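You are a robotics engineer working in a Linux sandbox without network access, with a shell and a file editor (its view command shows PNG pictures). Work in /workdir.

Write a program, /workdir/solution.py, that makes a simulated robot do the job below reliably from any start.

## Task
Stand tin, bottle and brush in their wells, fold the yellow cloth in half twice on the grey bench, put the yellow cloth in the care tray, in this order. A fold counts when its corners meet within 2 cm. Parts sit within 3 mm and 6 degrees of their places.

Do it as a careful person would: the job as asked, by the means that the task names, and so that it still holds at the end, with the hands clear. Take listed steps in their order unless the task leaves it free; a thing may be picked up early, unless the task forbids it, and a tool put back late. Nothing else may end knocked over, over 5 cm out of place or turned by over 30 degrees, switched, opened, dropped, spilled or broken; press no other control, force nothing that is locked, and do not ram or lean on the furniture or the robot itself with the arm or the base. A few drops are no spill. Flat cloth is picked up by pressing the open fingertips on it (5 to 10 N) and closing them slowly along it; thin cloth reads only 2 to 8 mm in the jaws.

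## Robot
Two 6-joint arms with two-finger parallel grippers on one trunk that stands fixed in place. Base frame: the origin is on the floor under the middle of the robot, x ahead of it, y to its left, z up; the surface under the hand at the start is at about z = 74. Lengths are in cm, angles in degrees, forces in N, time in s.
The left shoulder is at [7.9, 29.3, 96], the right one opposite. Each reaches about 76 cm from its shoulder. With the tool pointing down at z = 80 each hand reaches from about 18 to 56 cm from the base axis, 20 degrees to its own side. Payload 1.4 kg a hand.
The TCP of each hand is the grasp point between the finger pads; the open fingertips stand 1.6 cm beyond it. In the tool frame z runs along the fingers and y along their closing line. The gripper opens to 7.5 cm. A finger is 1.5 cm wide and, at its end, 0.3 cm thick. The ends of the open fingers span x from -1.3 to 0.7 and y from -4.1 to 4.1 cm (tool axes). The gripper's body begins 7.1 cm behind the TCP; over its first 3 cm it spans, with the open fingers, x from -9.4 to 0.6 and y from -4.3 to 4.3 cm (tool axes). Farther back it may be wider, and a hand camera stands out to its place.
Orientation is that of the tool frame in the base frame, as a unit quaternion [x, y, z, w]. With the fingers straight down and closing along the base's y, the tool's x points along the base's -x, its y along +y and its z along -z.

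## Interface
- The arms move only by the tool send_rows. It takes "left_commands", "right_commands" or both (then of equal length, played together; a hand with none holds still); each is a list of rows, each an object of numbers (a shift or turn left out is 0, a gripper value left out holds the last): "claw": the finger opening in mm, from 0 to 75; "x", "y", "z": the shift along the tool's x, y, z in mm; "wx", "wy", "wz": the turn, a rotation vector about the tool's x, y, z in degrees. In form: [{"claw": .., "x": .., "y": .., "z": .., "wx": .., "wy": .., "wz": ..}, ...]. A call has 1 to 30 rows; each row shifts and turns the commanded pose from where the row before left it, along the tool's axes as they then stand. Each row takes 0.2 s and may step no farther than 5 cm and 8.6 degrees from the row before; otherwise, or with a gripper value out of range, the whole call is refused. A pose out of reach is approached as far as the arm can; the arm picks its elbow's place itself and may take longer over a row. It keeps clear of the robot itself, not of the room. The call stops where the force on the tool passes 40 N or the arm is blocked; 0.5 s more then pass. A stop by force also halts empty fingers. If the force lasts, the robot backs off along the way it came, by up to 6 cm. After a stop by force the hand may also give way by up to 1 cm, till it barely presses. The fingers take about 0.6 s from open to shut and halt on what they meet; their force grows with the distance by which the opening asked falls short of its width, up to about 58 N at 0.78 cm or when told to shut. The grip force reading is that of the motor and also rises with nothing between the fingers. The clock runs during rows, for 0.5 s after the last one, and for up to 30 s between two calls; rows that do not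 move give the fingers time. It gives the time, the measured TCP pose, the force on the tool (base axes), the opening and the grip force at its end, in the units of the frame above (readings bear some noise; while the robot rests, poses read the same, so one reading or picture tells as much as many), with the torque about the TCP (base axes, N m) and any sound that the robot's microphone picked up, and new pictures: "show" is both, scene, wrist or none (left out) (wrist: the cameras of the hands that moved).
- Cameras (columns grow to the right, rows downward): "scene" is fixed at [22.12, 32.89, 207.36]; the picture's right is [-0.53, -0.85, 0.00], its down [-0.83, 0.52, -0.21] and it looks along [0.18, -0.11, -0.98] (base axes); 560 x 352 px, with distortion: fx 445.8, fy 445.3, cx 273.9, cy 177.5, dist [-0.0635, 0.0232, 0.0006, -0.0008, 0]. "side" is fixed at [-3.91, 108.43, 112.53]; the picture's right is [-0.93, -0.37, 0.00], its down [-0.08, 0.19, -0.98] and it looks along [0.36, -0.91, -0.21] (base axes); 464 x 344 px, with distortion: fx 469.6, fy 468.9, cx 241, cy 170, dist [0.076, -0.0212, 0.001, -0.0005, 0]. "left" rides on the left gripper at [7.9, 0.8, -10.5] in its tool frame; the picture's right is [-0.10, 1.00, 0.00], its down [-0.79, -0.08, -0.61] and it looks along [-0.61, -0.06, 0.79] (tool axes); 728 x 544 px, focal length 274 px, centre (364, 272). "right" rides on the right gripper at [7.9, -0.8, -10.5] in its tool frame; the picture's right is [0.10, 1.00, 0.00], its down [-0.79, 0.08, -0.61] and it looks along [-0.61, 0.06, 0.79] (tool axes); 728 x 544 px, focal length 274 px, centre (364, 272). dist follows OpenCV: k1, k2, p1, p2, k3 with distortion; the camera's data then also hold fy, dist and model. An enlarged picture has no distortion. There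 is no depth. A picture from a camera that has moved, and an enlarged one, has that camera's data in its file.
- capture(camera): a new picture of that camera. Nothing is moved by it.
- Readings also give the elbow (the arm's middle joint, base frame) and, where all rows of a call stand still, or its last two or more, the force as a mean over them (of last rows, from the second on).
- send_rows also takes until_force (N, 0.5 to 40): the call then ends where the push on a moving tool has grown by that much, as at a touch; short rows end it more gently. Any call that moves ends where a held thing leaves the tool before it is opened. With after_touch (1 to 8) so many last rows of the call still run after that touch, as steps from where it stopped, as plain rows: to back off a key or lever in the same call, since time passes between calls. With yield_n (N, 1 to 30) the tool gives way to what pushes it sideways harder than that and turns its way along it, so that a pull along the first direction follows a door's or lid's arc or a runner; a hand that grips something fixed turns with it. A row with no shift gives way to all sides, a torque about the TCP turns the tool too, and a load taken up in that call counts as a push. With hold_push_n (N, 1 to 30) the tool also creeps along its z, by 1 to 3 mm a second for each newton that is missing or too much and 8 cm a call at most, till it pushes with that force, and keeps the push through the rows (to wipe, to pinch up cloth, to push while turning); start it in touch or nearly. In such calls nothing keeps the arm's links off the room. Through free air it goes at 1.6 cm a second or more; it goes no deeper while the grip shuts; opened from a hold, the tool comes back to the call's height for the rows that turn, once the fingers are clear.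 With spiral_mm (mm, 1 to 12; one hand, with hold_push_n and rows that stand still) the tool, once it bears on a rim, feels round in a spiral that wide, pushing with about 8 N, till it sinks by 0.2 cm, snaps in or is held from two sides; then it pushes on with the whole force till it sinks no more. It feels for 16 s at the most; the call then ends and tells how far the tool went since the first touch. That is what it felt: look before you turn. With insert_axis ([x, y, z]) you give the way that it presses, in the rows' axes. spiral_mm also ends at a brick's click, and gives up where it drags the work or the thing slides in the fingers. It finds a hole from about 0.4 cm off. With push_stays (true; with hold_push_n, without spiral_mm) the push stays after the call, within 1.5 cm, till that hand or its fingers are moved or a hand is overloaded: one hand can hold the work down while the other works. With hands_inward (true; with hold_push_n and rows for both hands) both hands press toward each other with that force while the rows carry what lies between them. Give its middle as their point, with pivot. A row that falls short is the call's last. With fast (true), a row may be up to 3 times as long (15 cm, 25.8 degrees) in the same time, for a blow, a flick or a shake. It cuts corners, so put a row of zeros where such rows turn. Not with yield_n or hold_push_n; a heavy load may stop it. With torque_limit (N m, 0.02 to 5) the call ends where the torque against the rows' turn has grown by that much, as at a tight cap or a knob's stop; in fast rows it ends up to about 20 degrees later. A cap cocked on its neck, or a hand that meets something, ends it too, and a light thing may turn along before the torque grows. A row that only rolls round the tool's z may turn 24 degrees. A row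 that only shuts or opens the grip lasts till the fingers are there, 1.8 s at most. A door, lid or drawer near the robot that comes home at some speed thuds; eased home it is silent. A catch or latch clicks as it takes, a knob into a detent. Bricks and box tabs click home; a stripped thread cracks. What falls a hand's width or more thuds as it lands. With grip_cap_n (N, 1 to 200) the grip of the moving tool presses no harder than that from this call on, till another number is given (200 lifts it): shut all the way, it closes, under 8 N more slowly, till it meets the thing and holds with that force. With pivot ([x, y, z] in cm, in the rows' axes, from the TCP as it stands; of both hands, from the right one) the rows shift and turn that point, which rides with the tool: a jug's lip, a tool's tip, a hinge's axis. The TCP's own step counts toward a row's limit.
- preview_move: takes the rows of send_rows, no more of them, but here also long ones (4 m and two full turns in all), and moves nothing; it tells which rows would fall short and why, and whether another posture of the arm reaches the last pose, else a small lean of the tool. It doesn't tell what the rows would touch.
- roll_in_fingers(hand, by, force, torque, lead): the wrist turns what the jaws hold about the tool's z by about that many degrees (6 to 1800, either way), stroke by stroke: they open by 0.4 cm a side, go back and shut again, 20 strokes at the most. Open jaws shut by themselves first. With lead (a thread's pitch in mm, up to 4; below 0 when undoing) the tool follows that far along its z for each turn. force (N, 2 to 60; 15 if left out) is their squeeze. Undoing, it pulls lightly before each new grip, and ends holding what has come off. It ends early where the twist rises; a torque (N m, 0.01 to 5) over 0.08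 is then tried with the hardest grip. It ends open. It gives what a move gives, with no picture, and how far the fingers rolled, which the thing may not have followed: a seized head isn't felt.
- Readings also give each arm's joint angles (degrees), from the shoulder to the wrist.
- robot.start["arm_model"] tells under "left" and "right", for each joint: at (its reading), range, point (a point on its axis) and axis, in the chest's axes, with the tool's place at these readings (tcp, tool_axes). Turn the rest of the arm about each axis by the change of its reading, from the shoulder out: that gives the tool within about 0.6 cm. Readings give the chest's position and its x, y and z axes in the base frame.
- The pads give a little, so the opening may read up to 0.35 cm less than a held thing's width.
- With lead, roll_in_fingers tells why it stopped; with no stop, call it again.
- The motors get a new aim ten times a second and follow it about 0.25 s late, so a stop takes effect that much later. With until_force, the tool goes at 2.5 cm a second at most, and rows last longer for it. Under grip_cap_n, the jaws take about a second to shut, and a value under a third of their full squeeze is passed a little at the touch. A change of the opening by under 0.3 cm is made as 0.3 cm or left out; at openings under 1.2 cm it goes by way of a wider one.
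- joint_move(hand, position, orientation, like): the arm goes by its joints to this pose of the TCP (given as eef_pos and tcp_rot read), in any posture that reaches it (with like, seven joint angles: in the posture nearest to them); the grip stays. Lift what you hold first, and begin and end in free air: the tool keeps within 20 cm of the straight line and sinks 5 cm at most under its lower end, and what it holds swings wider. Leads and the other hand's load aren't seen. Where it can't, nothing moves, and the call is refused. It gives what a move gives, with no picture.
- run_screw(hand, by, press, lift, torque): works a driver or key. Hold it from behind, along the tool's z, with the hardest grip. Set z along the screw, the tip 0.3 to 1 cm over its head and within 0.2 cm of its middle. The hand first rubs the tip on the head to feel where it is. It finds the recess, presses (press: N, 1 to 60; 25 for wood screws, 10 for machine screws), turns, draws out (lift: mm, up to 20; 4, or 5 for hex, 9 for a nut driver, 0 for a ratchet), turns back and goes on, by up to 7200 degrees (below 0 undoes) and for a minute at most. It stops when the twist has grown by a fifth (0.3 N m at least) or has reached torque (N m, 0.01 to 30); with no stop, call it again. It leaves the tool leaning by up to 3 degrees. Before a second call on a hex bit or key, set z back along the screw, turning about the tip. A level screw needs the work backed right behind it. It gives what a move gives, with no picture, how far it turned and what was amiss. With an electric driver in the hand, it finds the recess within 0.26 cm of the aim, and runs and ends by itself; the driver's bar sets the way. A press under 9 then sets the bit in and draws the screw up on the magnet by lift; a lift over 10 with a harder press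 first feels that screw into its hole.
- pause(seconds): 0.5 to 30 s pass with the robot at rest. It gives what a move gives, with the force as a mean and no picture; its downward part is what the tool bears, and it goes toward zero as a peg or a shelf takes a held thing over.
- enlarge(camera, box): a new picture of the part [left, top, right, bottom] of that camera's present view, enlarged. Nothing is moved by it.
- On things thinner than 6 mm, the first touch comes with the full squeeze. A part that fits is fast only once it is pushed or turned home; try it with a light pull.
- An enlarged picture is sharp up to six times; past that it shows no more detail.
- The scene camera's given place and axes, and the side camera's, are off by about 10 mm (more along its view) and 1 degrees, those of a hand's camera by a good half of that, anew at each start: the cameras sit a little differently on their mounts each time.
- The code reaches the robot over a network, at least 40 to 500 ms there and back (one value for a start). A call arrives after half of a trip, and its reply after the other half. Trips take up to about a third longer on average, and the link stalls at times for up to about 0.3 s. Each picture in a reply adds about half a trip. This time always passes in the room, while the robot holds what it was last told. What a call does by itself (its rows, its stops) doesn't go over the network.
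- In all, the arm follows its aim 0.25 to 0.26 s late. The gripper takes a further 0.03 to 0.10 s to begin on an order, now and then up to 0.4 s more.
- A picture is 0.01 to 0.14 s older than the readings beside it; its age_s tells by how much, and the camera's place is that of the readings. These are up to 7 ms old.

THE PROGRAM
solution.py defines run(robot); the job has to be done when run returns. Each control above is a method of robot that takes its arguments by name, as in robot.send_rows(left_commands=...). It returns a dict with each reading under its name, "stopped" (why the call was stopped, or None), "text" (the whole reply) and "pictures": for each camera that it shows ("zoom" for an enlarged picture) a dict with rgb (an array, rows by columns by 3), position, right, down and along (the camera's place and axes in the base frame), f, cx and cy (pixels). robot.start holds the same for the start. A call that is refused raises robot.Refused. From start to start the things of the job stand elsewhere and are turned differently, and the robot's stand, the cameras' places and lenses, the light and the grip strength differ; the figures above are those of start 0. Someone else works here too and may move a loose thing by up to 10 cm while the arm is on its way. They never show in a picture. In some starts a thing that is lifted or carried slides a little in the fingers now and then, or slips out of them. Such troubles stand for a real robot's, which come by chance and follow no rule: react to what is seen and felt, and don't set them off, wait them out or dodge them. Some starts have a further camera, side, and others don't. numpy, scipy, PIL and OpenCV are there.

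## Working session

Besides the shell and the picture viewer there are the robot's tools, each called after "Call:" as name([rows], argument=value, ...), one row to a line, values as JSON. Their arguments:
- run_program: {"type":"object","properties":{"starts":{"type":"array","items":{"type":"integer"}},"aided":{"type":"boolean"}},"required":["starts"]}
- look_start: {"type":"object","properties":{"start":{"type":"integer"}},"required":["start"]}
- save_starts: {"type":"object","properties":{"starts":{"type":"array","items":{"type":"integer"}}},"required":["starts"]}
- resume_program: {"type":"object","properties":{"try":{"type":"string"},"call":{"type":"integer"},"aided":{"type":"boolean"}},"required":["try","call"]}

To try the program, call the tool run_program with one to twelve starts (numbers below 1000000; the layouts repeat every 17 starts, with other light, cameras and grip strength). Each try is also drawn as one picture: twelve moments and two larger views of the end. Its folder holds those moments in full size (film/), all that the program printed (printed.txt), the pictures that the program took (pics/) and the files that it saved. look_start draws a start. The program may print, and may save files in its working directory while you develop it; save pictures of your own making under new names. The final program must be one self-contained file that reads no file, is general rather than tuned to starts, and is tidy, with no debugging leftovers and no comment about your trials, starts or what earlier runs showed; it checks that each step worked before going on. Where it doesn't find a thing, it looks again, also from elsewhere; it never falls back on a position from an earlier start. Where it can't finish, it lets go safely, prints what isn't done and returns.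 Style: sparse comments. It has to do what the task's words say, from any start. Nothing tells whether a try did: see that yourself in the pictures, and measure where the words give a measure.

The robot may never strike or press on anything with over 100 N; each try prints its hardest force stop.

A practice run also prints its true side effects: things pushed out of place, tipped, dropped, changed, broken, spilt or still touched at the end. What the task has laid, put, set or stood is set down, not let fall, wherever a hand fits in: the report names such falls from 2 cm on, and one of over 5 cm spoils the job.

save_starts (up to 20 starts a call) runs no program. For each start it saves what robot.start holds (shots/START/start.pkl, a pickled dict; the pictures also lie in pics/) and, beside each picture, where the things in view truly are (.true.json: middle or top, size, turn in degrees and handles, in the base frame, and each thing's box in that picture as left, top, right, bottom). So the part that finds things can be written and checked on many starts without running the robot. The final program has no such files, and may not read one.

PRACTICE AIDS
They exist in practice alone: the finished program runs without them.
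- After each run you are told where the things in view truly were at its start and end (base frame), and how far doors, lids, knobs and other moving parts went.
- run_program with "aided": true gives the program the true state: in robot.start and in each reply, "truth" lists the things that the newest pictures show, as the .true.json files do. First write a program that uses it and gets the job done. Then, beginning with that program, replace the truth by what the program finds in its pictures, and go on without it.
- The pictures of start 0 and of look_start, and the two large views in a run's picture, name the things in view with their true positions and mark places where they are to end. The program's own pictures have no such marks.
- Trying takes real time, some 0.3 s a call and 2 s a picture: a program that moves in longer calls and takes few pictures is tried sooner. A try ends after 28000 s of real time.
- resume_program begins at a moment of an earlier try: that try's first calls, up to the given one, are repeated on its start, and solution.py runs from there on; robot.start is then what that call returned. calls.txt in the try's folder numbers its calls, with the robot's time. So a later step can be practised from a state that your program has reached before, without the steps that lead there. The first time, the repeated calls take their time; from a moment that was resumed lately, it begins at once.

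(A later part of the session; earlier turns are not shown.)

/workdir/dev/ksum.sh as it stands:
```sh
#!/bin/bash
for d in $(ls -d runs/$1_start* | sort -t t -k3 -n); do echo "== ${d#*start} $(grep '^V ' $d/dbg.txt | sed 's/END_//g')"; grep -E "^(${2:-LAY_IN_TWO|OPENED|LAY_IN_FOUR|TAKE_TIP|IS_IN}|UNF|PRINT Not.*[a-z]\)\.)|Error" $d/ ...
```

```bash
cd /workdir; dev/ksum.sh 064 "LAY_IN_TWO|PAT|TURN_STRIP|TAKE_CORNERS|LAID|FOLD_AGAIN|TURN_STACK|TAKE_TIP|IS_IN"
```

```text
== 0 V ASIDE=0.0 ARC=5 DEPTH=2.6 STACK_TURN=-90
CORNERS 0.22 0.26 -0.6 2.2 4.3 -0.8 -2.6 3.3
TWO 0.7 -0.3 0.4 1.0 0.1 0.4
PAT 0.3 -0.4 0.2 0.2 0.1 0.2
TURN_STRIP L -0.3 -0.2 0.2 R 0.0 -0.1 0.3 dir 15 27.9 20.9
CORNERS 0.24 0.24 24.8 9.6 0.2 -3.9 9.0 5.8
LAID LT -0.6 -0.0 0.2 RT -3.6 -1.0 2.5 RB -4.1 0.2 0.8 max 4.5
FOLD_AGAIN LT -0.6 -0.0 0.2 RT -1.2 0.1 0.7 RB -3.2 -0.5 1.0 max 3.4
TURN_STACK LT 0.1 0.5 0.2 RT 0.4 1.2 0.6 RB 0.1 3.2 0.9 max 3.3
PRINT Not done put the cloth in the tray the cloth was not seen lying as it should.
== 1 V ASIDE=0.8 ARC=5 DEPTH=2.6 STACK_TURN=-90
CORNERS 0.23 0.23 0.0 1.8 4.2 -0.3 -2.2 3.3
TWO 1.9 0.6 0.3 -0.9 1.2 -0.1
PAT 1.4 0.5 0.1 -1.3 1.2 -0.1
TURN_STRIP L 1.0 -0.9 0.1 R 0.8 1.6 -0.1 dir 16 34.4 7.3
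CORNERS 0.23 0.3 24.7 7.5 0.2 -3.3 10.5 3.7
LAID LT 0.7 -0.7 0.1 RT -3.1 -2.4 1.4 RB -7.4 -11.6 1.9 max 13.9
FOLD_AGAIN LT 0.8 -0.7 0.0 RT 1.2 -0.4 1.3 RB -7.6 -11.7 1.5 max 14.3
TURN_STACK LT -0.4 -0.9 0.0 RT -0.5 -1.9 1.3 RB -13.4 4.7 1.9 max 14.5
TIP 0.33 LT -0.1 -0.9 -0.7 RT -1.2 -2.8 1.0 RB -5.6 6.3 -3.4 max 11.0
TRAY None LT -0.9 -0.5 -0.8 RT -1.2 -1.8 0.5 RB -5.2 12.1 1.1 max 14.5 at 5.1 3.6 1.7
== 2 V ASIDE=0.0 ARC=7.5 DEPTH=2.6 STACK_TURN=90
CORNERS 0.28 0.26 -0.9 2.3 4.3 -0.7 -2.4 3.3
TWO 0.0 -0.6 0.3 0.7 -0.1 0.4
PAT -0.5 -0.7 0.0 0.3 0.0 0.2
TURN_STRIP L -0.7 0.3 0.0 R -0.1 -0.3 0.3 dir 13 28.4 13.8
CORNERS 0.19 0.25 24.4 8.2 0.1 -3.4 10.8 5.1
LAID LT -1.4 0.5 0.0 RT -2.2 -0.6 2.4 RB -9.4 -12.6 1.5 max 15.8
FOLD_AGAIN LT -1.4 0.5 0.0 RT 0.1 0.4 0.9 RB -8.9 -13.0 1.4 max 16.1
TURN_STACK LT -1.1 -1.0 0.0 RT -0.8 0.2 0.9 RB 6.9 -14.1 1.1 max 16.2
TIP 0.37 LT -1.3 -0.7 0.0 RT -0.1 0.5 0.8 RB 1.2 -14.7 3.6 max 15.5
TRAY None False LT -0.4 -0.5 0.1 RT 1.0 0.5 2.1 RB 4.1 -15.6 1.8 max 16.4 at -1.7 13.4 1.7
PRINT Not done put the cloth in the tray the cloth does not lie within the tray.
== 3 V ASIDE=0.8 ARC=7.5 DEPTH=2.6 STACK_TURN=-90
CORNERS 0.28 0.22 -0.8 1.9 4.0 -0.3 -2.9 3.5
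TWO 0.8 0.3 0.4 0.2 1.1 0.4
PAT 0.5 0.3 0.2 -1.3 1.4 0.1
TURN_STRIP L 0.7 -0.2 0.3 R 0.8 1.5 -0.1 dir 15 35.0 7.7
CORNERS 0.25 0.22 26.4 7.7 0.4 -4.6 9.7 3.6
LAID LT 0.3 -0.1 0.4 RT -2.6 0.0 1.0 RB -2.7 -0.9 1.2 max 3.2
FOLD_AGAIN LT 0.4 -0.1 0.1 RT -0.8 -0.4 0.6 RB -1.3 -2.0 0.8 max 2.6
TURN_STACK LT -0.3 -0.4 0.1 RT -0.6 0.8 0.7 RB -2.4 1.4 0.7 max 2.9
TIP 0.25 LT -3.7 -1.0 3.6 RT -2.7 1.6 4.9 RB -3.8 2.1 4.4 max 6.2
TRAY None False LT 18.9 -13.8 -1.7 RT 18.5 -9.6 -1.7 RB 16.9 -8.9 -1.2 max 23.4 at 2.4 9.1 1.2
PRINT Not done put the cloth in the tray the cloth does not lie within the tray.
== 4 V ASIDE=0.0 ARC=5 DEPTH=3.4 STACK_TURN=-90
CORNERS 0.23 0.23 0.1 2.0 4.2 -0.2 -2.3 3.5
TWO 1.3 -0.2 0.2 -0.0 0.2 0.2
PAT 0.7 -0.3 0.2 -0.6 0.2 -0.1
TURN_STRIP L 0.0 -0.7 0.2 R -0.0 0.7 -0.1 dir 15 31.0 9.9
CORNERS 0.35 0.42 24.8 7.5 0.3 -2.8 9.5 6.5
LAID LT 0.0 -0.7 0.2 RT -3.4 -1.2 3.6 RB -4.3 -1.0 1.1 max 5.1
FOLD_AGAIN LT -0.1 -0.6 0.2 RT -0.8 -0.2 0.8 RB -2.8 -0.8 2.1 max 3.6
TURN_STACK LT -0.6 0.1 0.2 RT -0.3 0.6 0.6 RB -1.3 2.7 2.1 max 3.6
TIP 0.24 LT -4.8 1.6 3.7 RT -4.8 1.5 7.0 RB -7.6 6.2 0.6 max 9.9
TRAY None False LT 15.2 -18.3 -0.6 RT 17.9 -18.2 0.8 RB 17.9 -12.9 1.8 max 25.6 at 4.8 7.1 1.8
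PRINT Not done put the cloth in the tray the cloth does not lie within the tray.
== 5 V ASIDE=0.8 ARC=5 DEPTH=3.4 STACK_TURN=90
CORNERS 0.22 0.29 -0.7 1.9 4.0 -0.7 -2.6 3.4
TWO 1.2 0.4 0.2 -0.3 1.1 0.2
PAT 0.9 0.4 0.1 -1.0 1.2 -0.1
TURN_STRIP L 0.9 -0.5 0.1 R 0.8 1.2 -0.2 dir 15 35.9 10.2
CORNERS 0.29 0.47 25.3 7.3 0.2 -4.4 10.2 4.9
LAID LT 0.7 -0.4 0.1 RT -3.0 -2.5 2.5 RB -4.1 -3.7 1.7 max 6.0
FOLD_AGAIN LT 0.7 -0.4 0.1 RT -0.8 -2.0 0.8 RB -1.6 -3.0 3.3 max 4.7
TURN_STACK LT 0.7 0.2 0.1 RT 0.9 -2.1 1.0 RB 1.4 -3.2 3.5 max 4.9
TIP 0.32 LT 0.7 0.2 0.1 RT 1.7 -1.4 0.8 RB 2.3 -1.9 2.7 max 4.0
TRAY None LT 0.9 -0.0 0.2 RT 2.5 -1.2 0.6 RB 2.3 -2.4 2.7 max 4.3 at -3.3 15.4 1.6
== 6 V ASIDE=0.0 ARC=7.5 DEPTH=3.4 STACK_TURN=-90
CORNERS 0.2 0.2 -0.7 1.9 4.2 -0.3 -2.8 3.2
TWO 0.6 -0.4 0.4 0.7 0.2 0.3
PAT 0.3 -0.4 0.2 -0.3 0.2 0.2
TURN_STRIP L -0.1 -0.2 0.2 R 0.0 0.3 0.2 dir 15 29.8 17.2
CORNERS 0.34 0.34 24.7 8.3 0.3 -4.6 10.8 4.6
LAID LT -0.3 -0.3 0.2 RT -4.1 -1.4 1.9 RB -4.1 -2.0 1.3 max 4.7
FOLD_AGAIN LT -0.2 -0.2 0.2 RT -0.1 -0.5 1.8 RB -2.5 -1.2 2.2 max 3.5
TURN_STACK LT -0.2 0.3 0.2 RT -0.8 -0.1 1.8 RB -1.1 2.6 2.2 max 3.6
TIP 0.41 LT -4.8 0.8 4.1 RT -4.8 0.9 7.1 RB -4.6 1.6 7.4 max 8.9
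TRAY None False LT 17.7 -14.0 -1.8 RT 19.1 -13.9 0.7 RB 19.0 -11.7 -0.1 max 23.6 at 4.1 7.5 2.2
PRINT Not done put the cloth in the tray the cloth does not lie within the tray.
== 7 V ASIDE=0.8 ARC=7.5 DEPTH=3.4 STACK_TURN=-90
CORNERS 0.23 0.23 -0.8 1.8 4.4 -0.3 -2.5 3.4
TWO 1.5 0.4 0.3 -0.2 0.9 0.2
PAT 1.3 0.3 0.2 -1.0 1.0 -0.1
TURN_STRIP L 0.8 -1.0 0.2 R 0.6 1.0 -0.1 dir 16 33.2 10.0
CORNERS 0.22 0.47 25.0 7.7 0.3 -3.5 10.2 5.0
LAID LT 0.1 -0.7 0.2 RT -3.8 -2.9 2.3 RB -6.6 -12.2 1.4 max 13.9
FOLD_AGAIN LT 0.1 -0.7 0.2 RT -0.2 -0.4 1.1 RB -6.5 -12.3 1.2 max 13.9
TURN_STACK LT -0.8 -0.0 0.2 RT -1.7 -0.5 1.7 RB -10.3 9.7 1.1 max 14.2
TIP 0.41 LT -0.1 -0.3 0.8 RT 0.1 -0.4 3.4 RB -4.9 6.0 -3.0 max 10.3
TRAY None LT -1.0 0.1 0.1 RT -0.2 -1.0 2.7 RB -6.4 10.1 0.9 max 12.9 at 5.4 3.7 1.6
== 9 V ASIDE=0.0 ARC=5 DEPTH=3.0 STACK_TURN=90
CORNERS 0.3 0.23 0.3 1.4 5.2 -0.1 -2.4 3.5
TWO 0.8 -0.2 1.2 -0.2 0.6 0.1
PAT 0.6 0.0 0.7 -0.5 0.7 -0.1
TURN_STRIP L 0.3 -0.5 0.6 R 0.4 0.7 -0.1 dir 15 28.1 7.6
CORNERS 0.27 0.17 26.1 8.9 0.8 -4.4 11.6 5.7
LAID LT 0.0 -0.5 0.7 RT -4.9 0.1 2.4 RB -5.0 -0.9 2.1 max 5.5
FOLD_AGAIN LT 0.1 -0.5 0.7 RT -3.5 0.3 0.1 RB -4.4 -0.2 0.4 max 4.5
TURN_STACK LT 0.3 -0.2 0.8 RT -2.7 -2.7 0.1 RB -3.2 -4.0 0.5 max 5.2
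TIP 0.4 LT 0.3 -0.2 0.8 RT -2.6 -2.7 0.1 RB -3.4 -3.6 0.5 max 5.0
TRAY None LT 0.7 -0.2 1.0 RT -1.2 -3.9 0.3 RB -1.7 -5.5 0.5 max 5.9 at -5.4 14.8 1.1
== 12 V ASIDE=0.8 ARC=5 DEPTH=3.0 STACK_TURN=-90
CORNERS 0.22 0.22 -0.6 2.0 4.3 -0.3 -2.4 3.7
TWO 0.8 0.6 0.2 -0.8 1.2 0.0
PAT 0.6 0.6 0.0 -1.4 1.3 -0.1
TURN_STRIP L 0.9 -0.4 0.1 R 0.8 1.6 -0.1 dir 15 27.7 12.1
CORNERS 0.26 0.26 25.3 7.0 0.2 -2.8 10.7 5.0
LAID LT 0.6 -0.4 0.1 RT -3.3 0.7 1.8 RB -20.2 -7.9 0.0 max 22.1
PRINT Not done fold the cloth a second time put the cloth in the tray the cloth was not seen lying as it should.
== 14 V ASIDE=0.0 ARC=7.5 DEPTH=3.0 STACK_TURN=-90
CORNERS 0.22 0.25 -0.7 1.8 4.1 -0.3 -2.4 3.2
TWO 0.5 -0.2 0.2 0.5 0.2 0.3
PAT 0.3 -0.2 0.2 -0.3 0.1 0.1
TURN_STRIP L -0.0 -0.2 0.2 R 0.0 0.4 0.1 dir 15 27.9 13.5
CORNERS 0.28 0.17 25.0 8.1 0.3 -3.4 10.2 5.7
LAID LT -0.3 -0.1 0.2 RT -2.5 -1.8 2.9 RB -13.1 -12.8 1.9 max 18.4
FOLD_AGAIN LT -0.3 -0.2 0.2 RT 1.1 -0.4 0.7 RB -13.5 -12.5 1.7 max 19.0
TURN_STACK LT -0.1 0.3 0.2 RT -0.7 -1.1 0.7 RB -9.2 15.6 2.0 max 18.8
TIP 0.28 LT -4.5 1.6 4.1 RT -5.2 0.5 5.6 RB -10.5 12.9 1.9 max 16.7
TRAY None False LT 17.3 -15.0 0.6 RT 18.7 -18.0 1.8 RB 7.8 -0.4 1.9 max 26.0 at 0.4 8.2 1.2
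PRINT Not done put the cloth in the tray the cloth does not lie within the tray.
== 16 V ASIDE=0.8 ARC=7.5 DEPTH=3.0 STACK_TURN=90
CORNERS 0.28 0.27 0.5 2.1 4.2 -0.8 -2.3 3.6
TWO 1.2 0.6 0.2 -0.2 1.0 0.3
PAT 0.8 0.5 0.0 -0.9 1.1 -0.2
TURN_STRIP L 0.9 -0.6 0.1 R 0.7 1.1 -0.1 dir 15 33.2 7.9
CORNERS 0.15 0.21 26.9 7.6 0.2 -4.0 10.4 5.2
LAID LT 0.8 -0.6 0.1 RT -2.3 0.3 2.2 RB -12.9 -10.6 1.6 max 17.0
FOLD_AGAIN LT 0.8 -0.5 0.1 RT -1.1 0.3 1.5 RB -13.1 -10.9 1.1 max 17.4
TURN_STACK LT 0.9 0.4 0.1 RT -1.9 -1.3 0.6 RB 2.8 -17.1 0.9 max 17.6
PRINT Not done put the cloth in the tray the cloth was not seen lying as it should.
```

```bash
cd /workdir; for r in 058 059 061; do echo "#### $r"; dev/ksum.sh $r "PAT|LAY_IN_FOUR|FOLD_AGAIN|IS_IN" | cut -c1-130; done
```

```text
#### 058
== 0 V INSET=6.0 PAT_RIDGES=0 YAW=20
FOUR hT 1.0 -0.2 0.8 hB -1.1 -1.3 0.6 fT -0.5 0.2 0.2 max 2.4 corner -0.5 -0.7 dir 7 drawn 13.8 -1.9 -12.2
PAT hT 1.0 -0.2 0.7 hB -1.1 -1.2 0.5 fT -0.5 0.2 0.2 max 2.3
TRAY False hT 0.6 1.5 0.5 hB -0.7 0.2 1.4 fT -0.6 0.3 0.5 max 2.0 at -7.8 21.6 0.7
PRINT Not done put the cloth in the tray the cloth does not lie within the tray.
== 1 V INSET=7.2 PAT_RIDGES=0 YAW=20
FOUR hT 3.6 2.0 1.2 hB -10.7 9.2 1.4 fT -0.3 0.2 0.2 max 16.0 corner 0.5 -4.3 dir 2 drawn 14.4 -1.1 -7.3
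PAT hT 3.6 1.9 1.0 hB -10.7 9.2 1.4 fT -0.4 -0.0 0.2 max 16.1
TRAY hT 3.1 1.6 0.4 hB 1.2 1.9 0.5 fT -0.5 -0.1 0.2 max 4.0 at -6.0 14.5 1.0
== 2 V INSET=6.0 PAT_RIDGES=1 YAW=20
PAT -0.4 -0.7 0.0 0.0 -0.1 0.2
FOUR hT 2.0 0.7 0.8 hB 0.6 0.3 0.9 fT -0.7 -0.5 0.0 max 3.1 corner -0.1 -0.4 dir 5 drawn 14.5 -2.0 -13.0
PAT hT 2.0 0.7 0.8 hB 0.6 0.3 0.9 fT -0.7 -0.5 0.0 max 3.1
TRAY hT 1.6 1.9 1.7 hB -0.1 1.4 1.2 fT -0.4 -0.4 0.0 max 3.5 at -5.8 16.0 1.4
== 3 V INSET=7.2 PAT_RIDGES=1 YAW=20
PAT 0.1 -0.1 0.2 -0.4 0.3 0.0
FOUR hT 3.4 2.4 0.9 hB -6.0 5.3 0.5 fT -0.4 -0.0 0.2 max 9.8 corner -0.1 -0.2 dir 2 drawn 14.7 -0.5 -11.8
PAT hT 3.4 2.4 0.9 hB -6.0 5.3 0.5 fT -0.4 -0.0 0.2 max 9.8
TRAY False hT 1.9 2.3 2.8 hB -6.5 4.7 0.6 fT -0.7 -0.1 0.2 max 9.0 at -4.0 14.6 1.6
PRINT Not done put the cloth in the tray the cloth does not lie within the tray.
== 4 V INSET=6.0 PAT_RIDGES=0 YAW=0
FOUR hT -1.7 -0.3 0.3 hB -2.5 -0.4 0.7 fT -0.1 1.4 0.3 max 3.1 corner 0.4 -2.7 dir -1 drawn 15.2 -1.1 -11.6
PAT hT -1.7 -0.3 0.3 hB -2.5 -0.3 0.7 fT -0.1 1.4 0.2 max 3.0
TRAY hT -1.9 -0.2 0.7 hB -3.4 -0.4 0.8 fT -0.1 1.3 0.3 max 3.8 at -4.0 15.1 1.2
== 5 V INSET=7.2 PAT_RIDGES=0 YAW=0
FOUR hT 1.8 2.3 1.2 hB -0.2 2.1 1.8 fT -0.4 0.5 0.2 max 3.2 corner 1.6 -3.7 dir 5 drawn 14.9 -1.9 -8.5
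PAT hT 1.7 2.2 1.1 hB -0.3 2.0 1.6 fT -0.6 0.3 0.2 max 3.1
TRAY hT 0.9 1.6 1.0 hB -1.0 2.3 1.4 fT -0.7 0.1 0.2 max 2.9 at -4.4 16.0 1.4
== 6 V INSET=6.0 PAT_RIDGES=1 YAW=0
PAT 0.4 -0.3 0.2 -0.2 0.3 0.1
FOUR hT 4.5 4.7 0.1 hB -4.7 3.6 3.3 fT -0.2 0.4 0.2 max 9.8 corner 0.8 -4.1 dir 8 drawn 13.7 -0.2 -8.1
PAT hT 4.5 4.7 0.1 hB -4.8 3.7 3.0 fT -0.2 0.4 0.2 max 9.8
PRINT Not done put the cloth in the tray the cloth was not seen lying as it should.
== 7 V INSET=7.2 PAT_RIDGES=1 YAW=0
PAT 0.0 -0.6 0.2 -0.1 0.1 0.1
FOUR hT 1.8 0.5 0.3 hB 0.5 0.3 0.7 fT -0.5 0.1 0.2 max 2.3 corner 0.1 -0.8 dir 2 drawn 15.0 -1.0 -11.5
PAT hT 1.8 0.5 0.3 hB 0.5 0.3 0.7 fT -0.5 0.1 0.2 max 2.3
TRAY hT 1.7 0.9 0.7 hB 0.2 0.8 0.8 fT -0.5 0.1 0.2 max 2.4 at -7.0 15.0 1.1
== 9 V INSET=6.0 PAT_RIDGES=0 YAW=35
FOUR hT 1.2 0.3 1.6 hB -0.5 0.8 1.4 fT -0.1 -0.1 0.1 max 2.0 corner -0.3 0.1 dir 8 drawn 14.7 -2.4 -13.1
PAT hT 1.2 0.1 1.2 hB -0.5 0.8 1.1 fT -0.1 -0.1 0.1 max 1.8
TRAY hT 1.2 0.2 1.1 hB -0.8 0.1 1.3 fT -0.0 -0.2 0.2 max 2.0 at -5.9 15.6 1.3
== 12 V INSET=7.2 PAT_RIDGES=0 YAW=35
FOUR hT 2.6 1.0 1.0 hB 1.5 0.5 1.3 fT -0.5 -0.4 0.0 max 3.5 corner -0.0 -0.9 dir 5 drawn 14.7 -2.3 -15.0
PAT hT 2.6 0.9 0.7 hB 1.5 0.4 0.9 fT -0.6 -0.5 0.0 max 3.6
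TRAY hT 2.9 1.3 0.8 hB 1.7 0.8 1.0 fT -0.0 -0.3 0.1 max 3.4 at -6.8 15.0 1.2
== 14 V INSET=6.0 PAT_RIDGES=1 YAW=35
PAT -0.4 -0.8 0.0 0.3 -0.3 0.1
FOUR hT 1.9 0.2 0.7 hB -5.7 2.9 1.6 fT -0.8 -0.4 0.0 max 8.1 corner 0.7 -4.9 dir 12 drawn 13.9 -4.3 -10.0
PAT hT 1.9 0.2 0.7 hB -5.7 2.9 1.6 fT -0.8 -0.4 0.0 max 8.1
TRAY hT 1.8 0.6 0.4 hB -0.4 -1.3 1.2 fT -0.6 -0.0 0.2 max 3.0 at -4.4 15.7 1.2
== 16 V INSET=7.2 PAT_RIDGES=1 YAW=35
PAT -0.5 -0.3 0.0 -0.3 0.3 0.1
FOUR hT 1.8 0.8 1.1 hB -7.3 4.1 0.4 fT -0.4 -0.6 0.0 max 9.7 corner -0.8 -2.0 dir 4 drawn 14.2 -1.3 -9.9
PAT hT 1.7 0.9 1.1 hB -7.2 3.9 0.4 fT -0.4 -0.7 0.0 max 9.4
TRAY hT 2.9 0.5 0.7 hB 0.7 0.5 1.0 fT 0.3 -0.6 0.1 max 3.0 at -7.7 12.6 1.1
#### 059
== 0 V INSET=4.5 TWISTS=(50,) ROLL=25 HEM=1.0
FOUR hT 0.8 0.1 1.5 hB -5.7 -1.3 0.7 fT -0.5 -0.4 0.2 max 6.7 corner -0.8 -4.9 dir 4 drawn 14.3 0.4 -9.5
== 1 V INSET=5.7 TWISTS=(50,) ROLL=25 HEM=1.0
FOUR hT 2.4 0.9 0.6 hB 1.3 0.6 1.2 fT -0.4 -0.3 0.1 max 3.1 corner -0.5 -3.0 dir 2 drawn 14.1 0.6 -10.2
== 2 V INSET=4.5 TWISTS=(50,) ROLL=45 HEM=1.0
FOUR hT 2.6 -1.1 0.4 hB 1.6 -1.5 0.4 fT -0.3 -0.4 0.1 max 3.0 corner -1.0 -0.7 dir 2 drawn 14.8 -0.2 -14.4
== 3 V INSET=5.7 TWISTS=(50,) ROLL=45 HEM=1.0
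FOUR hT -3.3 -1.2 0.3 hB -8.6 1.4 0.4 fT -0.7 -0.3 0.2 max 8.7 corner -1.6 -5.0 dir -4 drawn 14.8 2.2 -8.8
== 4 V INSET=4.5 TWISTS=(50, -45) ROLL=25 HEM=1.0
FOUR hT 3.6 1.2 0.4 hB -2.5 -1.4 2.6 fT -2.1 -0.8 0.0 max 7.1 corner -0.6 -5.2 dir -4 drawn 14.2 -0.3 -6.9
== 5 V INSET=5.7 TWISTS=(50, -45) ROLL=25 HEM=1.0
FOUR hT -1.3 -3.6 0.9 hB -19.8 -5.7 0.3 fT -4.2 -1.2 0.1 max 20.6 corner -4.2 -5.9 dir 0 drawn 15.0 3.5 -7.9
== 6 V INSET=4.5 TWISTS=(50, -45) ROLL=45 HEM=1.0
FOUR hT 1.3 2.1 0.0 hB -3.6 0.5 4.6 fT -0.6 -0.0 0.2 max 6.9 corner -0.6 -5.2 dir 2 drawn 13.9 0.9 -8.2
== 7 V INSET=5.7 TWISTS=(50, -45) ROLL=45 HEM=1.0
FOUR hT 2.3 2.6 1.1 hB -1.6 1.0 3.2 fT -0.9 0.1 0.2 max 4.7 corner -0.5 -1.3 dir -4 drawn 15.3 -0.5 -12.8
== 9 V INSET=4.5 TWISTS=(-45, 50) ROLL=25 HEM=1.0
FOUR hT 5.4 -0.6 0.3 hB 3.6 0.9 1.4 fT -0.1 -0.1 0.2 max 5.5 corner -0.6 -1.0 dir 5 drawn 14.6 0.3 -13.3
== 12 V INSET=5.7 TWISTS=(-45, 50) ROLL=25 HEM=1.0
FOUR hT 3.5 0.2 0.4 hB 1.4 -1.0 1.0 fT -0.8 -0.4 0.0 max 4.4 corner -0.4 -0.4 dir 1 drawn 15.4 -0.2 -15.0
== 14 V INSET=4.5 TWISTS=(-45, 50) ROLL=45 HEM=1.0
FOUR hT -4.1 -1.5 0.1 hB -8.2 -1.0 0.7 fT -0.5 0.1 0.2 max 8.3 corner -1.4 -4.1 dir 1 drawn 14.4 1.4 -10.0
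== 16 V INSET=5.7 TWISTS=(-45, 50) ROLL=45 HEM=1.0
FOUR hT 3.1 3.9 0.7 hB -5.8 5.5 3.4 fT -1.4 -0.3 0.2 max 9.5 corner -0.9 -3.3 dir -1 drawn 14.0 -0.2 -9.0
#### 061
== 0 V CARRY=tip PAT_RIDGES=0 BRUSH=steep
FOLD_AGAIN RB 2.2 2.9 -0.9 LB 1.4 0.7 -0.6 LT 3.3 1.2 0.0 max 3.7
PRINT Not done put the cloth in the tray the folded cloth could not be picked up.
== 1 V CARRY=tow PAT_RIDGES=1 BRUSH=steep
PAT 0.3 -0.0 0.2 -0.2 0.2 0.1
FOLD_AGAIN RB 3.2 -0.4 -0.5 LB 1.4 1.0 0.6 LT 0.7 0.2 0.2 max 3.3
TRAY RB 4.1 4.2 -0.4 LB 2.1 1.3 -0.4 LT 1.6 0.4 -0.2 max 5.9 at -6.9 13.6 0.8
== 2 V CARRY=hang PAT_RIDGES=0 BRUSH=steep
FOLD_AGAIN RB 4.5 -0.5 -0.7 LB 3.3 1.9 0.5 LT 2.2 0.1 -0.5 max 4.6
TRAY RB 2.0 2.5 -0.9 LB 3.1 0.2 -0.5 LT 1.4 -3.0 -0.5 max 5.5 at -7.8 14.5 1.1
== 3 V CARRY=tip PAT_RIDGES=1 BRUSH=steep
PAT -0.0 -0.1 0.2 -0.3 0.3 0.1
FOLD_AGAIN RB 4.3 1.3 0.0 LB 0.4 -0.0 0.2 LT 1.2 0.9 0.6 max 4.5
TRAY False RB 3.1 2.8 0.0 LB 1.0 -0.6 0.2 LT 1.5 0.5 0.5 max 4.2 at -8.0 11.3 0.9
PRINT Not done put the cloth in the tray the cloth does not lie within the tray.
== 4 V CARRY=tow PAT_RIDGES=0 BRUSH=steep
PRINT Not done fold the cloth a second time put the cloth in the tray the cloth was not seen lying as it should.
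== 5 V CARRY=hang PAT_RIDGES=1 BRUSH=steep
PAT -0.1 -0.5 0.2 -0.1 0.2 0.2
FOLD_AGAIN RB 2.8 0.4 0.0 LB 0.6 0.2 0.1 LT 1.2 0.7 0.4 max 2.8
TRAY RB 4.8 2.5 -0.6 LB 1.9 -0.4 -0.4 LT 2.3 -0.6 0.0 max 5.4 at -5.4 13.8 1.1
== 6 V CARRY=tip PAT_RIDGES=0 BRUSH=flat
PRINT Not done fold the cloth a second time put the cloth in the tray the cloth was not seen lying as it should.
== 7 V CARRY=tow PAT_RIDGES=1 BRUSH=flat
PAT 0.3 -0.4 0.2 -0.4 0.1 0.0
FOLD_AGAIN RB 2.1 2.6 -0.6 LB 5.2 6.1 -0.6 LT 5.6 5.8 -0.4 max 8.1
TRAY RB 0.5 1.1 0.1 LB 2.9 4.1 0.0 LT 3.6 3.7 0.2 max 5.2 at -7.0 11.5 0.8
== 9 V CARRY=hang PAT_RIDGES=0 BRUSH=flat
FOLD_AGAIN RB 4.8 3.9 0.0 LB 1.4 3.4 0.0 LT 1.0 2.7 0.4 max 6.2
TRAY RB 5.8 3.4 -0.7 LB 2.8 2.4 -0.8 LT 1.9 1.3 -0.4 max 6.8 at -5.2 14.0 1.0
== 12 V CARRY=tip PAT_RIDGES=1 BRUSH=flat
PAT 0.8 -0.8 1.4 -0.4 0.9 0.0
FOLD_AGAIN RB 4.0 4.4 -0.1 LB 1.4 2.3 -0.1 LT 2.1 1.3 1.5 max 5.9
TRAY RB 5.4 3.8 -1.0 LB 3.4 1.0 -1.0 LT 4.0 0.2 0.8 max 6.7 at -6.6 14.3 1.4
== 14 V CARRY=tow PAT_RIDGES=0 BRUSH=flat
FOLD_AGAIN RB 2.5 0.3 -1.4 LB 2.6 2.2 -0.9 LT 2.3 1.1 -0.5 max 3.5
TRAY RB 1.9 2.4 -1.9 LB 3.5 0.3 -1.5 LT 4.6 -0.6 -1.3 max 4.8 at -6.9 14.2 1.4
== 16 V CARRY=hang PAT_RIDGES=1 BRUSH=flat
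PAT -0.5 -0.4 0.0 0.0 -0.1 0.2
FOLD_AGAIN RB 2.1 3.3 -0.4 LB 3.0 4.4 -0.4 LT 1.6 3.5 -0.4 max 5.3
TRAY RB 1.1 1.9 0.0 LB 1.5 2.0 0.1 LT -0.2 1.0 0.1 max 2.5 at -4.7 13.6 0.8
```

```bash
cd /workdir; cat dev/after2.py; cat dev/tile.py; ls runs/064_start4/pics | head -100; grep -n -E "enlarge|capture|^[A-Z]" runs/064_start4/dbg.txt | cut -c1-110 | tail -70
```

```text
import sys,glob,re,subprocess
# after2.py run starts tag:offset,... cols width : zoom pictures by their order in the log
run,starts,spec,cols,w=sys.argv[1:6]; fs=[]
for s in starts.split(','):
    d=f'runs/{run}_start{s}'; z=sorted(glob.glob(d+'/pics/*_zoom.png')); n=0; at={}
    for l in open(d+'/dbg.txt'):
        if ' enlarge ' in l: n+=1
        elif not l.startswith(' '): at.setdefault(l.split(' ')[0],[]).append(n-1)
    for t in spec.split(','):
        t,k,o=(t.split(':')+['0','0'])[:3]
        try: fs.append(z[at[t][int(k)]+int(o)])
        except Exception: fs.append(z[0])
subprocess.run(['python3','dev/tile.py',cols,w]+fs)
import sys,glob,cv2,numpy as np
# tile.py cols width files...
c,W=int(sys.argv[1]),int(sys.argv[2]); ims=[]
for g in sys.argv[3:]:
    im=cv2.imread(g); H=int(W*im.shape[0]/im.shape[1]) if not ims else ims[0].shape[0]
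    im=cv2.resize(im,(W,H),interpolation=cv2.INTER_AREA); cv2.putText(im,g.split('/')[1].split('start')[-1]+':'+g.split('/')[-1][:-4],(3,14),0,0.5,(255,0,255),1); ims.append(im)
ims+=[ims[0]*0]*(-len(ims)%c)
cv2.imwrite('t.png',np.vstack([np.hstack(ims[i:i+c]) for i in range(0,len(ims),c)]))
000_left.json
000_left.png
000_right.json
000_right.png
000_scene.json
000_scene.png
000_side.json
000_side.png
001_scene.json
001_scene.png
007_right.json
007_right.png
010_right.json
010_right.png
014_right.json
014_right.png
017_right.json
017_right.png
021_right.json
021_right.png
025_right.json
025_right.png
033_left.json
033_left.png
036_left.json
036_left.png
040_left.json
040_left.png
043_left.json
043_left.png
047_left.json
047_left.png
051_left.json
051_left.png
056_left.json
056_left.png
058_left.json
058_left.png
062_zoom.json
062_zoom.png
087_zoom.json
087_zoom.png
093_zoom.json
093_zoom.png
118_zoom.json
118_zoom.png
124_zoom.json
124_zoom.png
143_zoom.json
143_zoom.png
148_zoom.json
148_zoom.png
155_left.json
155_left.png
156_right.json
156_right.png
170_zoom.json
170_zoom.png
176_left.json
176_left.png
177_right.json
177_right.png
179_left.json
179_left.png
180_right.json
180_right.png
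187_zoom.json
187_zoom.png
194_left.json
194_left.png
226_zoom.json
226_zoom.png
234_left.json
234_left.png
240_left.json
240_left.png
241_right.json
241_right.png
256_zoom.json
256_zoom.png
259_zoom.json
259_zoom.png
262_zoom.json
262_zoom.png
263_left.json
263_left.png
264_right.json
264_right.png
266_zoom.json
266_zoom.png
267_left.json
267_left.png
268_right.json
268_right.png
273_zoom.json
273_zoom.png
276_zoom.json
276_zoom.png
283_left.json
283_left.png
163:  #140 enlarge t=203.0 real=2.2 {'camera': 'side', 'box': [243, 157, 346, 234]} 
164:TAKE_CORNERS (True, 0.23, 0.23, [[0.1, 2.0, 4.2], [-0.2, -2.3, 3.5]])
169:  #145 capture t=218.9 real=2.8 {'camera': 'left'} 
170:CLOTH_CORNER [(3, [0.2, -0.2], [0.1])]
171:  #146 capture t=218.9 real=4.7 {'camera': 'right'} 
172:CLOTH_CORNER [(2, [0.1, 0.4], [0.2])]
174:  #148 capture t=222.0 real=2.9 {'camera': 'left'} 
175:CLOTH_CORNER [(3, [0.2, 0.1], [0.1])]
176:  #149 capture t=222.0 real=4.0 {'camera': 'right'} 
177:CLOTH_CORNER [(2, [0.2, 0.4], [0.2])]
183:  #155 enlarge t=233.7 real=1.5 {'camera': 'side', 'box': [288, 159, 394, 238]} 
184:LAY_IN_TWO (True, ([1.3, -0.2, 0.2], [-0.0, 0.2, 0.2]))
190:  #161 capture t=241.7 real=2.0 {'camera': 'left'} 
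191:STRIP far [14.5, 14.2, 14.4] near [-0.4, -0.7, -0.0] Bdrag [-0.1, -0.0]
192:SEE_SHEET None
202:PAT ([0.7, -0.3, 0.2], [-0.6, 0.2, -0.1])
222:  #190 enlarge t=293.6 real=1.3 {'camera': 'side', 'box': [256, 157, 361, 234]} 
223:TURN_STRIP (('L', [0.0, -0.7, 0.2], 'R', [-0.0, 0.7, -0.1]), 'dir', 15, [31.0, 9.9])
224:STATE turned call 190 clock 293.6 at [61.86  8.35 76.33]
231:  #197 capture t=303.1 real=1.5 {'camera': 'left'} 
232:SEE_SHEET [14.4, 30.3]
238:  #203 capture t=311.4 real=1.6 {'camera': 'left'} 
239:CLOTH_CORNER [(1, [-0.0, 0.3], [0.1]), (2, [-0.0, 1.0], [0.2])]
240:  #204 capture t=311.4 real=2.2 {'camera': 'right'} 
241:CLOTH_CORNER []
255:  #218 enlarge t=331.8 real=3.1 {'camera': 'side', 'box': [253, 157, 356, 234]} 
256:SHUT 0.35 0.42 held [-0.2, 0.9, 2.2, -0.3, 1.2, -0.4] low [25.2, 7.6, -0.1, 25.3, 8.3, -0.3]
258:  #220 enlarge t=334.6 real=3.6 {'camera': 'side', 'box': [253, 157, 357, 234]} 
259:TAKE_CORNERS (True, 0.35, 0.42, [[24.8, 7.5, 0.3], [-2.8, 9.5, 6.5]])
262:  #223 enlarge t=341.6 real=2.8 {'camera': 'side', 'box': [271, 155, 372, 230]} 
263:STOP 0.35 0.41 LB at [47.7, 13.0] from tip [13.8, 6.0, -4.9]
264:  #224 capture t=341.6 real=4.2 {'camera': 'left'} 
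265:CLOTH_CORNER [(3, [-0.5, 0.2], [0.1]), (0, [-0.5, 0.9], [0.3])]
266:  #225 capture t=341.6 real=5.3 {'camera': 'right'} 
267:CLOTH_CORNER None
269:  #227 enlarge t=345.9 real=2.7 {'camera': 'side', 'box': [260, 156, 363, 232]} 
270:STOP 0.34 0.4 LB at [48.2, 13.1] from tip [7.9, 3.0, -3.8]
271:  #228 capture t=345.9 real=4.4 {'camera': 'left'} 
272:CLOTH_CORNER [(3, [-0.0, 0.1], [0.1]), (0, [-0.0, 0.8], [0.3])]
273:  #229 capture t=345.9 real=5.1 {'camera': 'right'} 
274:CLOTH_CORNER None
278:  #233 enlarge t=352.6 real=4.4 {'camera': 'side', 'box': [253, 156, 356, 232]} 
279:LAID ('LT', [0.0, -0.7, 0.2], 'RT', [-3.4, -1.2, 3.6], 'RB', [-4.3, -1.0, 1.1], 'max 5.1')
282:  #236 enlarge t=358.2 real=1.5 {'camera': 'side', 'box': [250, 156, 353, 232]} 
283:FOLD_OVER ('LT', [-0.1, -0.6, 0.2], 'RT', [-0.8, -0.2, 0.8], 'RB', [-2.8, -0.8, 2.1], 'max 3.6')
290:  #243 capture t=367.7 real=2.0 {'camera': 'left'} 
291:SEE_SHEET [15.2, 16.9]
292:STATE four call 243 clock 367.7 at [39.91  5.23 88.5 ]
293:FOLD_AGAIN ('LT', [-0.1, -0.6, 0.2], 'RT', [-0.8, -0.2, 0.8], 'RB', [-2.8, -0.8, 2.1], 'max 3.6')
294:  #244 capture t=367.7 real=2.4 {'camera': 'left'} 
295:  #245 enlarge t=367.7 real=1.9 {'camera': 'left', 'box': [178, 121, 498, 361]} 
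296:TOP ('LT', [-0.1, -0.6, 0.2], 'RT', [-0.8, -0.2, 0.8], 'RB', [-2.8, -0.8, 2.1], 'max 3.6')
320:  #269 enlarge t=408.1 real=1.3 {'camera': 'side', 'box': [248, 147, 341, 217]} 
321:TURN_STACK ('LT', [-0.6, 0.1, 0.2], 'RT', [-0.3, 0.6, 0.6], 'RB', [-1.3, 2.7, 2.1], 'max 3.6')
327:  #275 capture t=416.6 real=1.4 {'camera': 'right'} 
328:SEE_SHEET [15.7, 12.2]
334:  #281 capture t=424.4 real=1.3 {'camera': 'right'} 
350:  #297 enlarge t=448.1 real=2.1 {'camera': 'right', 'box': [224, 90, 504, 300]} 
351:  #298 enlarge t=448.1 real=2.1 {'camera': 'side', 'box': [251, 149, 347, 220]} 
352:TAKE_TIP (True, 0.24, ('LT', [-4.8, 1.6, 3.7], 'RT', [-4.8, 1.5, 7.0], 'RB', [-7.6, 6.2, 0.6], 'max 9.9'))
357:  #303 enlarge t=459.7 real=2.6 {'camera': 'side', 'box': [234, 137, 316, 197]} 
358:TOWED ('LT', [14.6, -16.8, 0.1], 'RT', [14.3, -16.4, 3.3], 'RB', [17.1, -12.3, 3.1], 'max 22.2')
364:  #309 capture t=479.9 real=1.5 {'camera': 'right'} 
365:  #310 capture t=479.9 real=1.6 {'camera': 'right'} 
366:  #311 enlarge t=479.9 real=1.4 {'camera': 'right', 'box': [257, 139, 577, 379]} 
367:TRAYTOP ('LT', [15.2, -18.3, -0.6], 'RT', [17.9, -18.2, 0.8], 'RB', [17.9, -12.9, 1.8], 'max 25.6')
368:IS_IN_TRAY (None, False, ('LT', [15.2, -18.3, -0.6], 'RT', [17.9, -18.2, 0.8], 'RB', [17.9, -12.9, 1.8], '
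369:PRINT Not done: put the cloth in the tray (the cloth does not lie within the tray).
372:  #314 enlarge t=484.3 real=1.6 {'camera': 'scene', 'box': [131, 200, 295, 303]} 
373:END ([('tin', [-23.4, 23.0, -0.6], 0), ('bottle', [-11.1, 1.5, -0.6], 0), ('brush', [-13.2, 6.2, -0.6], 0,
```

```bash
cd /workdir; python3 dev/after2.py 064 4,6,5 SHUT,STOP:1,LAID,FOLD_OVER,TOP,TAKE_TIP:0:-1 3 560; cp t.png t1.png; ls runs/045_start51/pics | tail -30 | tr '\n' ' '; ls runs/045_start51/film
```

```text
366_left.json 366_left.png 373_left.json 373_left.png 389_zoom.json 389_zoom.png 396_zoom.json 396_zoom.png 398_left.json 398_left.png 400_left.json 400_left.png 402_left.json 402_left.png 408_zoom.json 408_zoom.png 409_zoom.json 409_zoom.png 411_left.json 411_left.png 418_right.json 418_right.png 423_right.json 423_right.png 433_zoom.json 433_zoom.png 443_right.json 443_right.png 446_zoom.json 446_zoom.png 00_0s.png
01_17s.png
02_50s.png
03_73s.png
04_95s.png
05_134s.png
06_169s.png
07_250s.png
08_309s.png
09_384s.png
10_529s.png
11_575s.png
```

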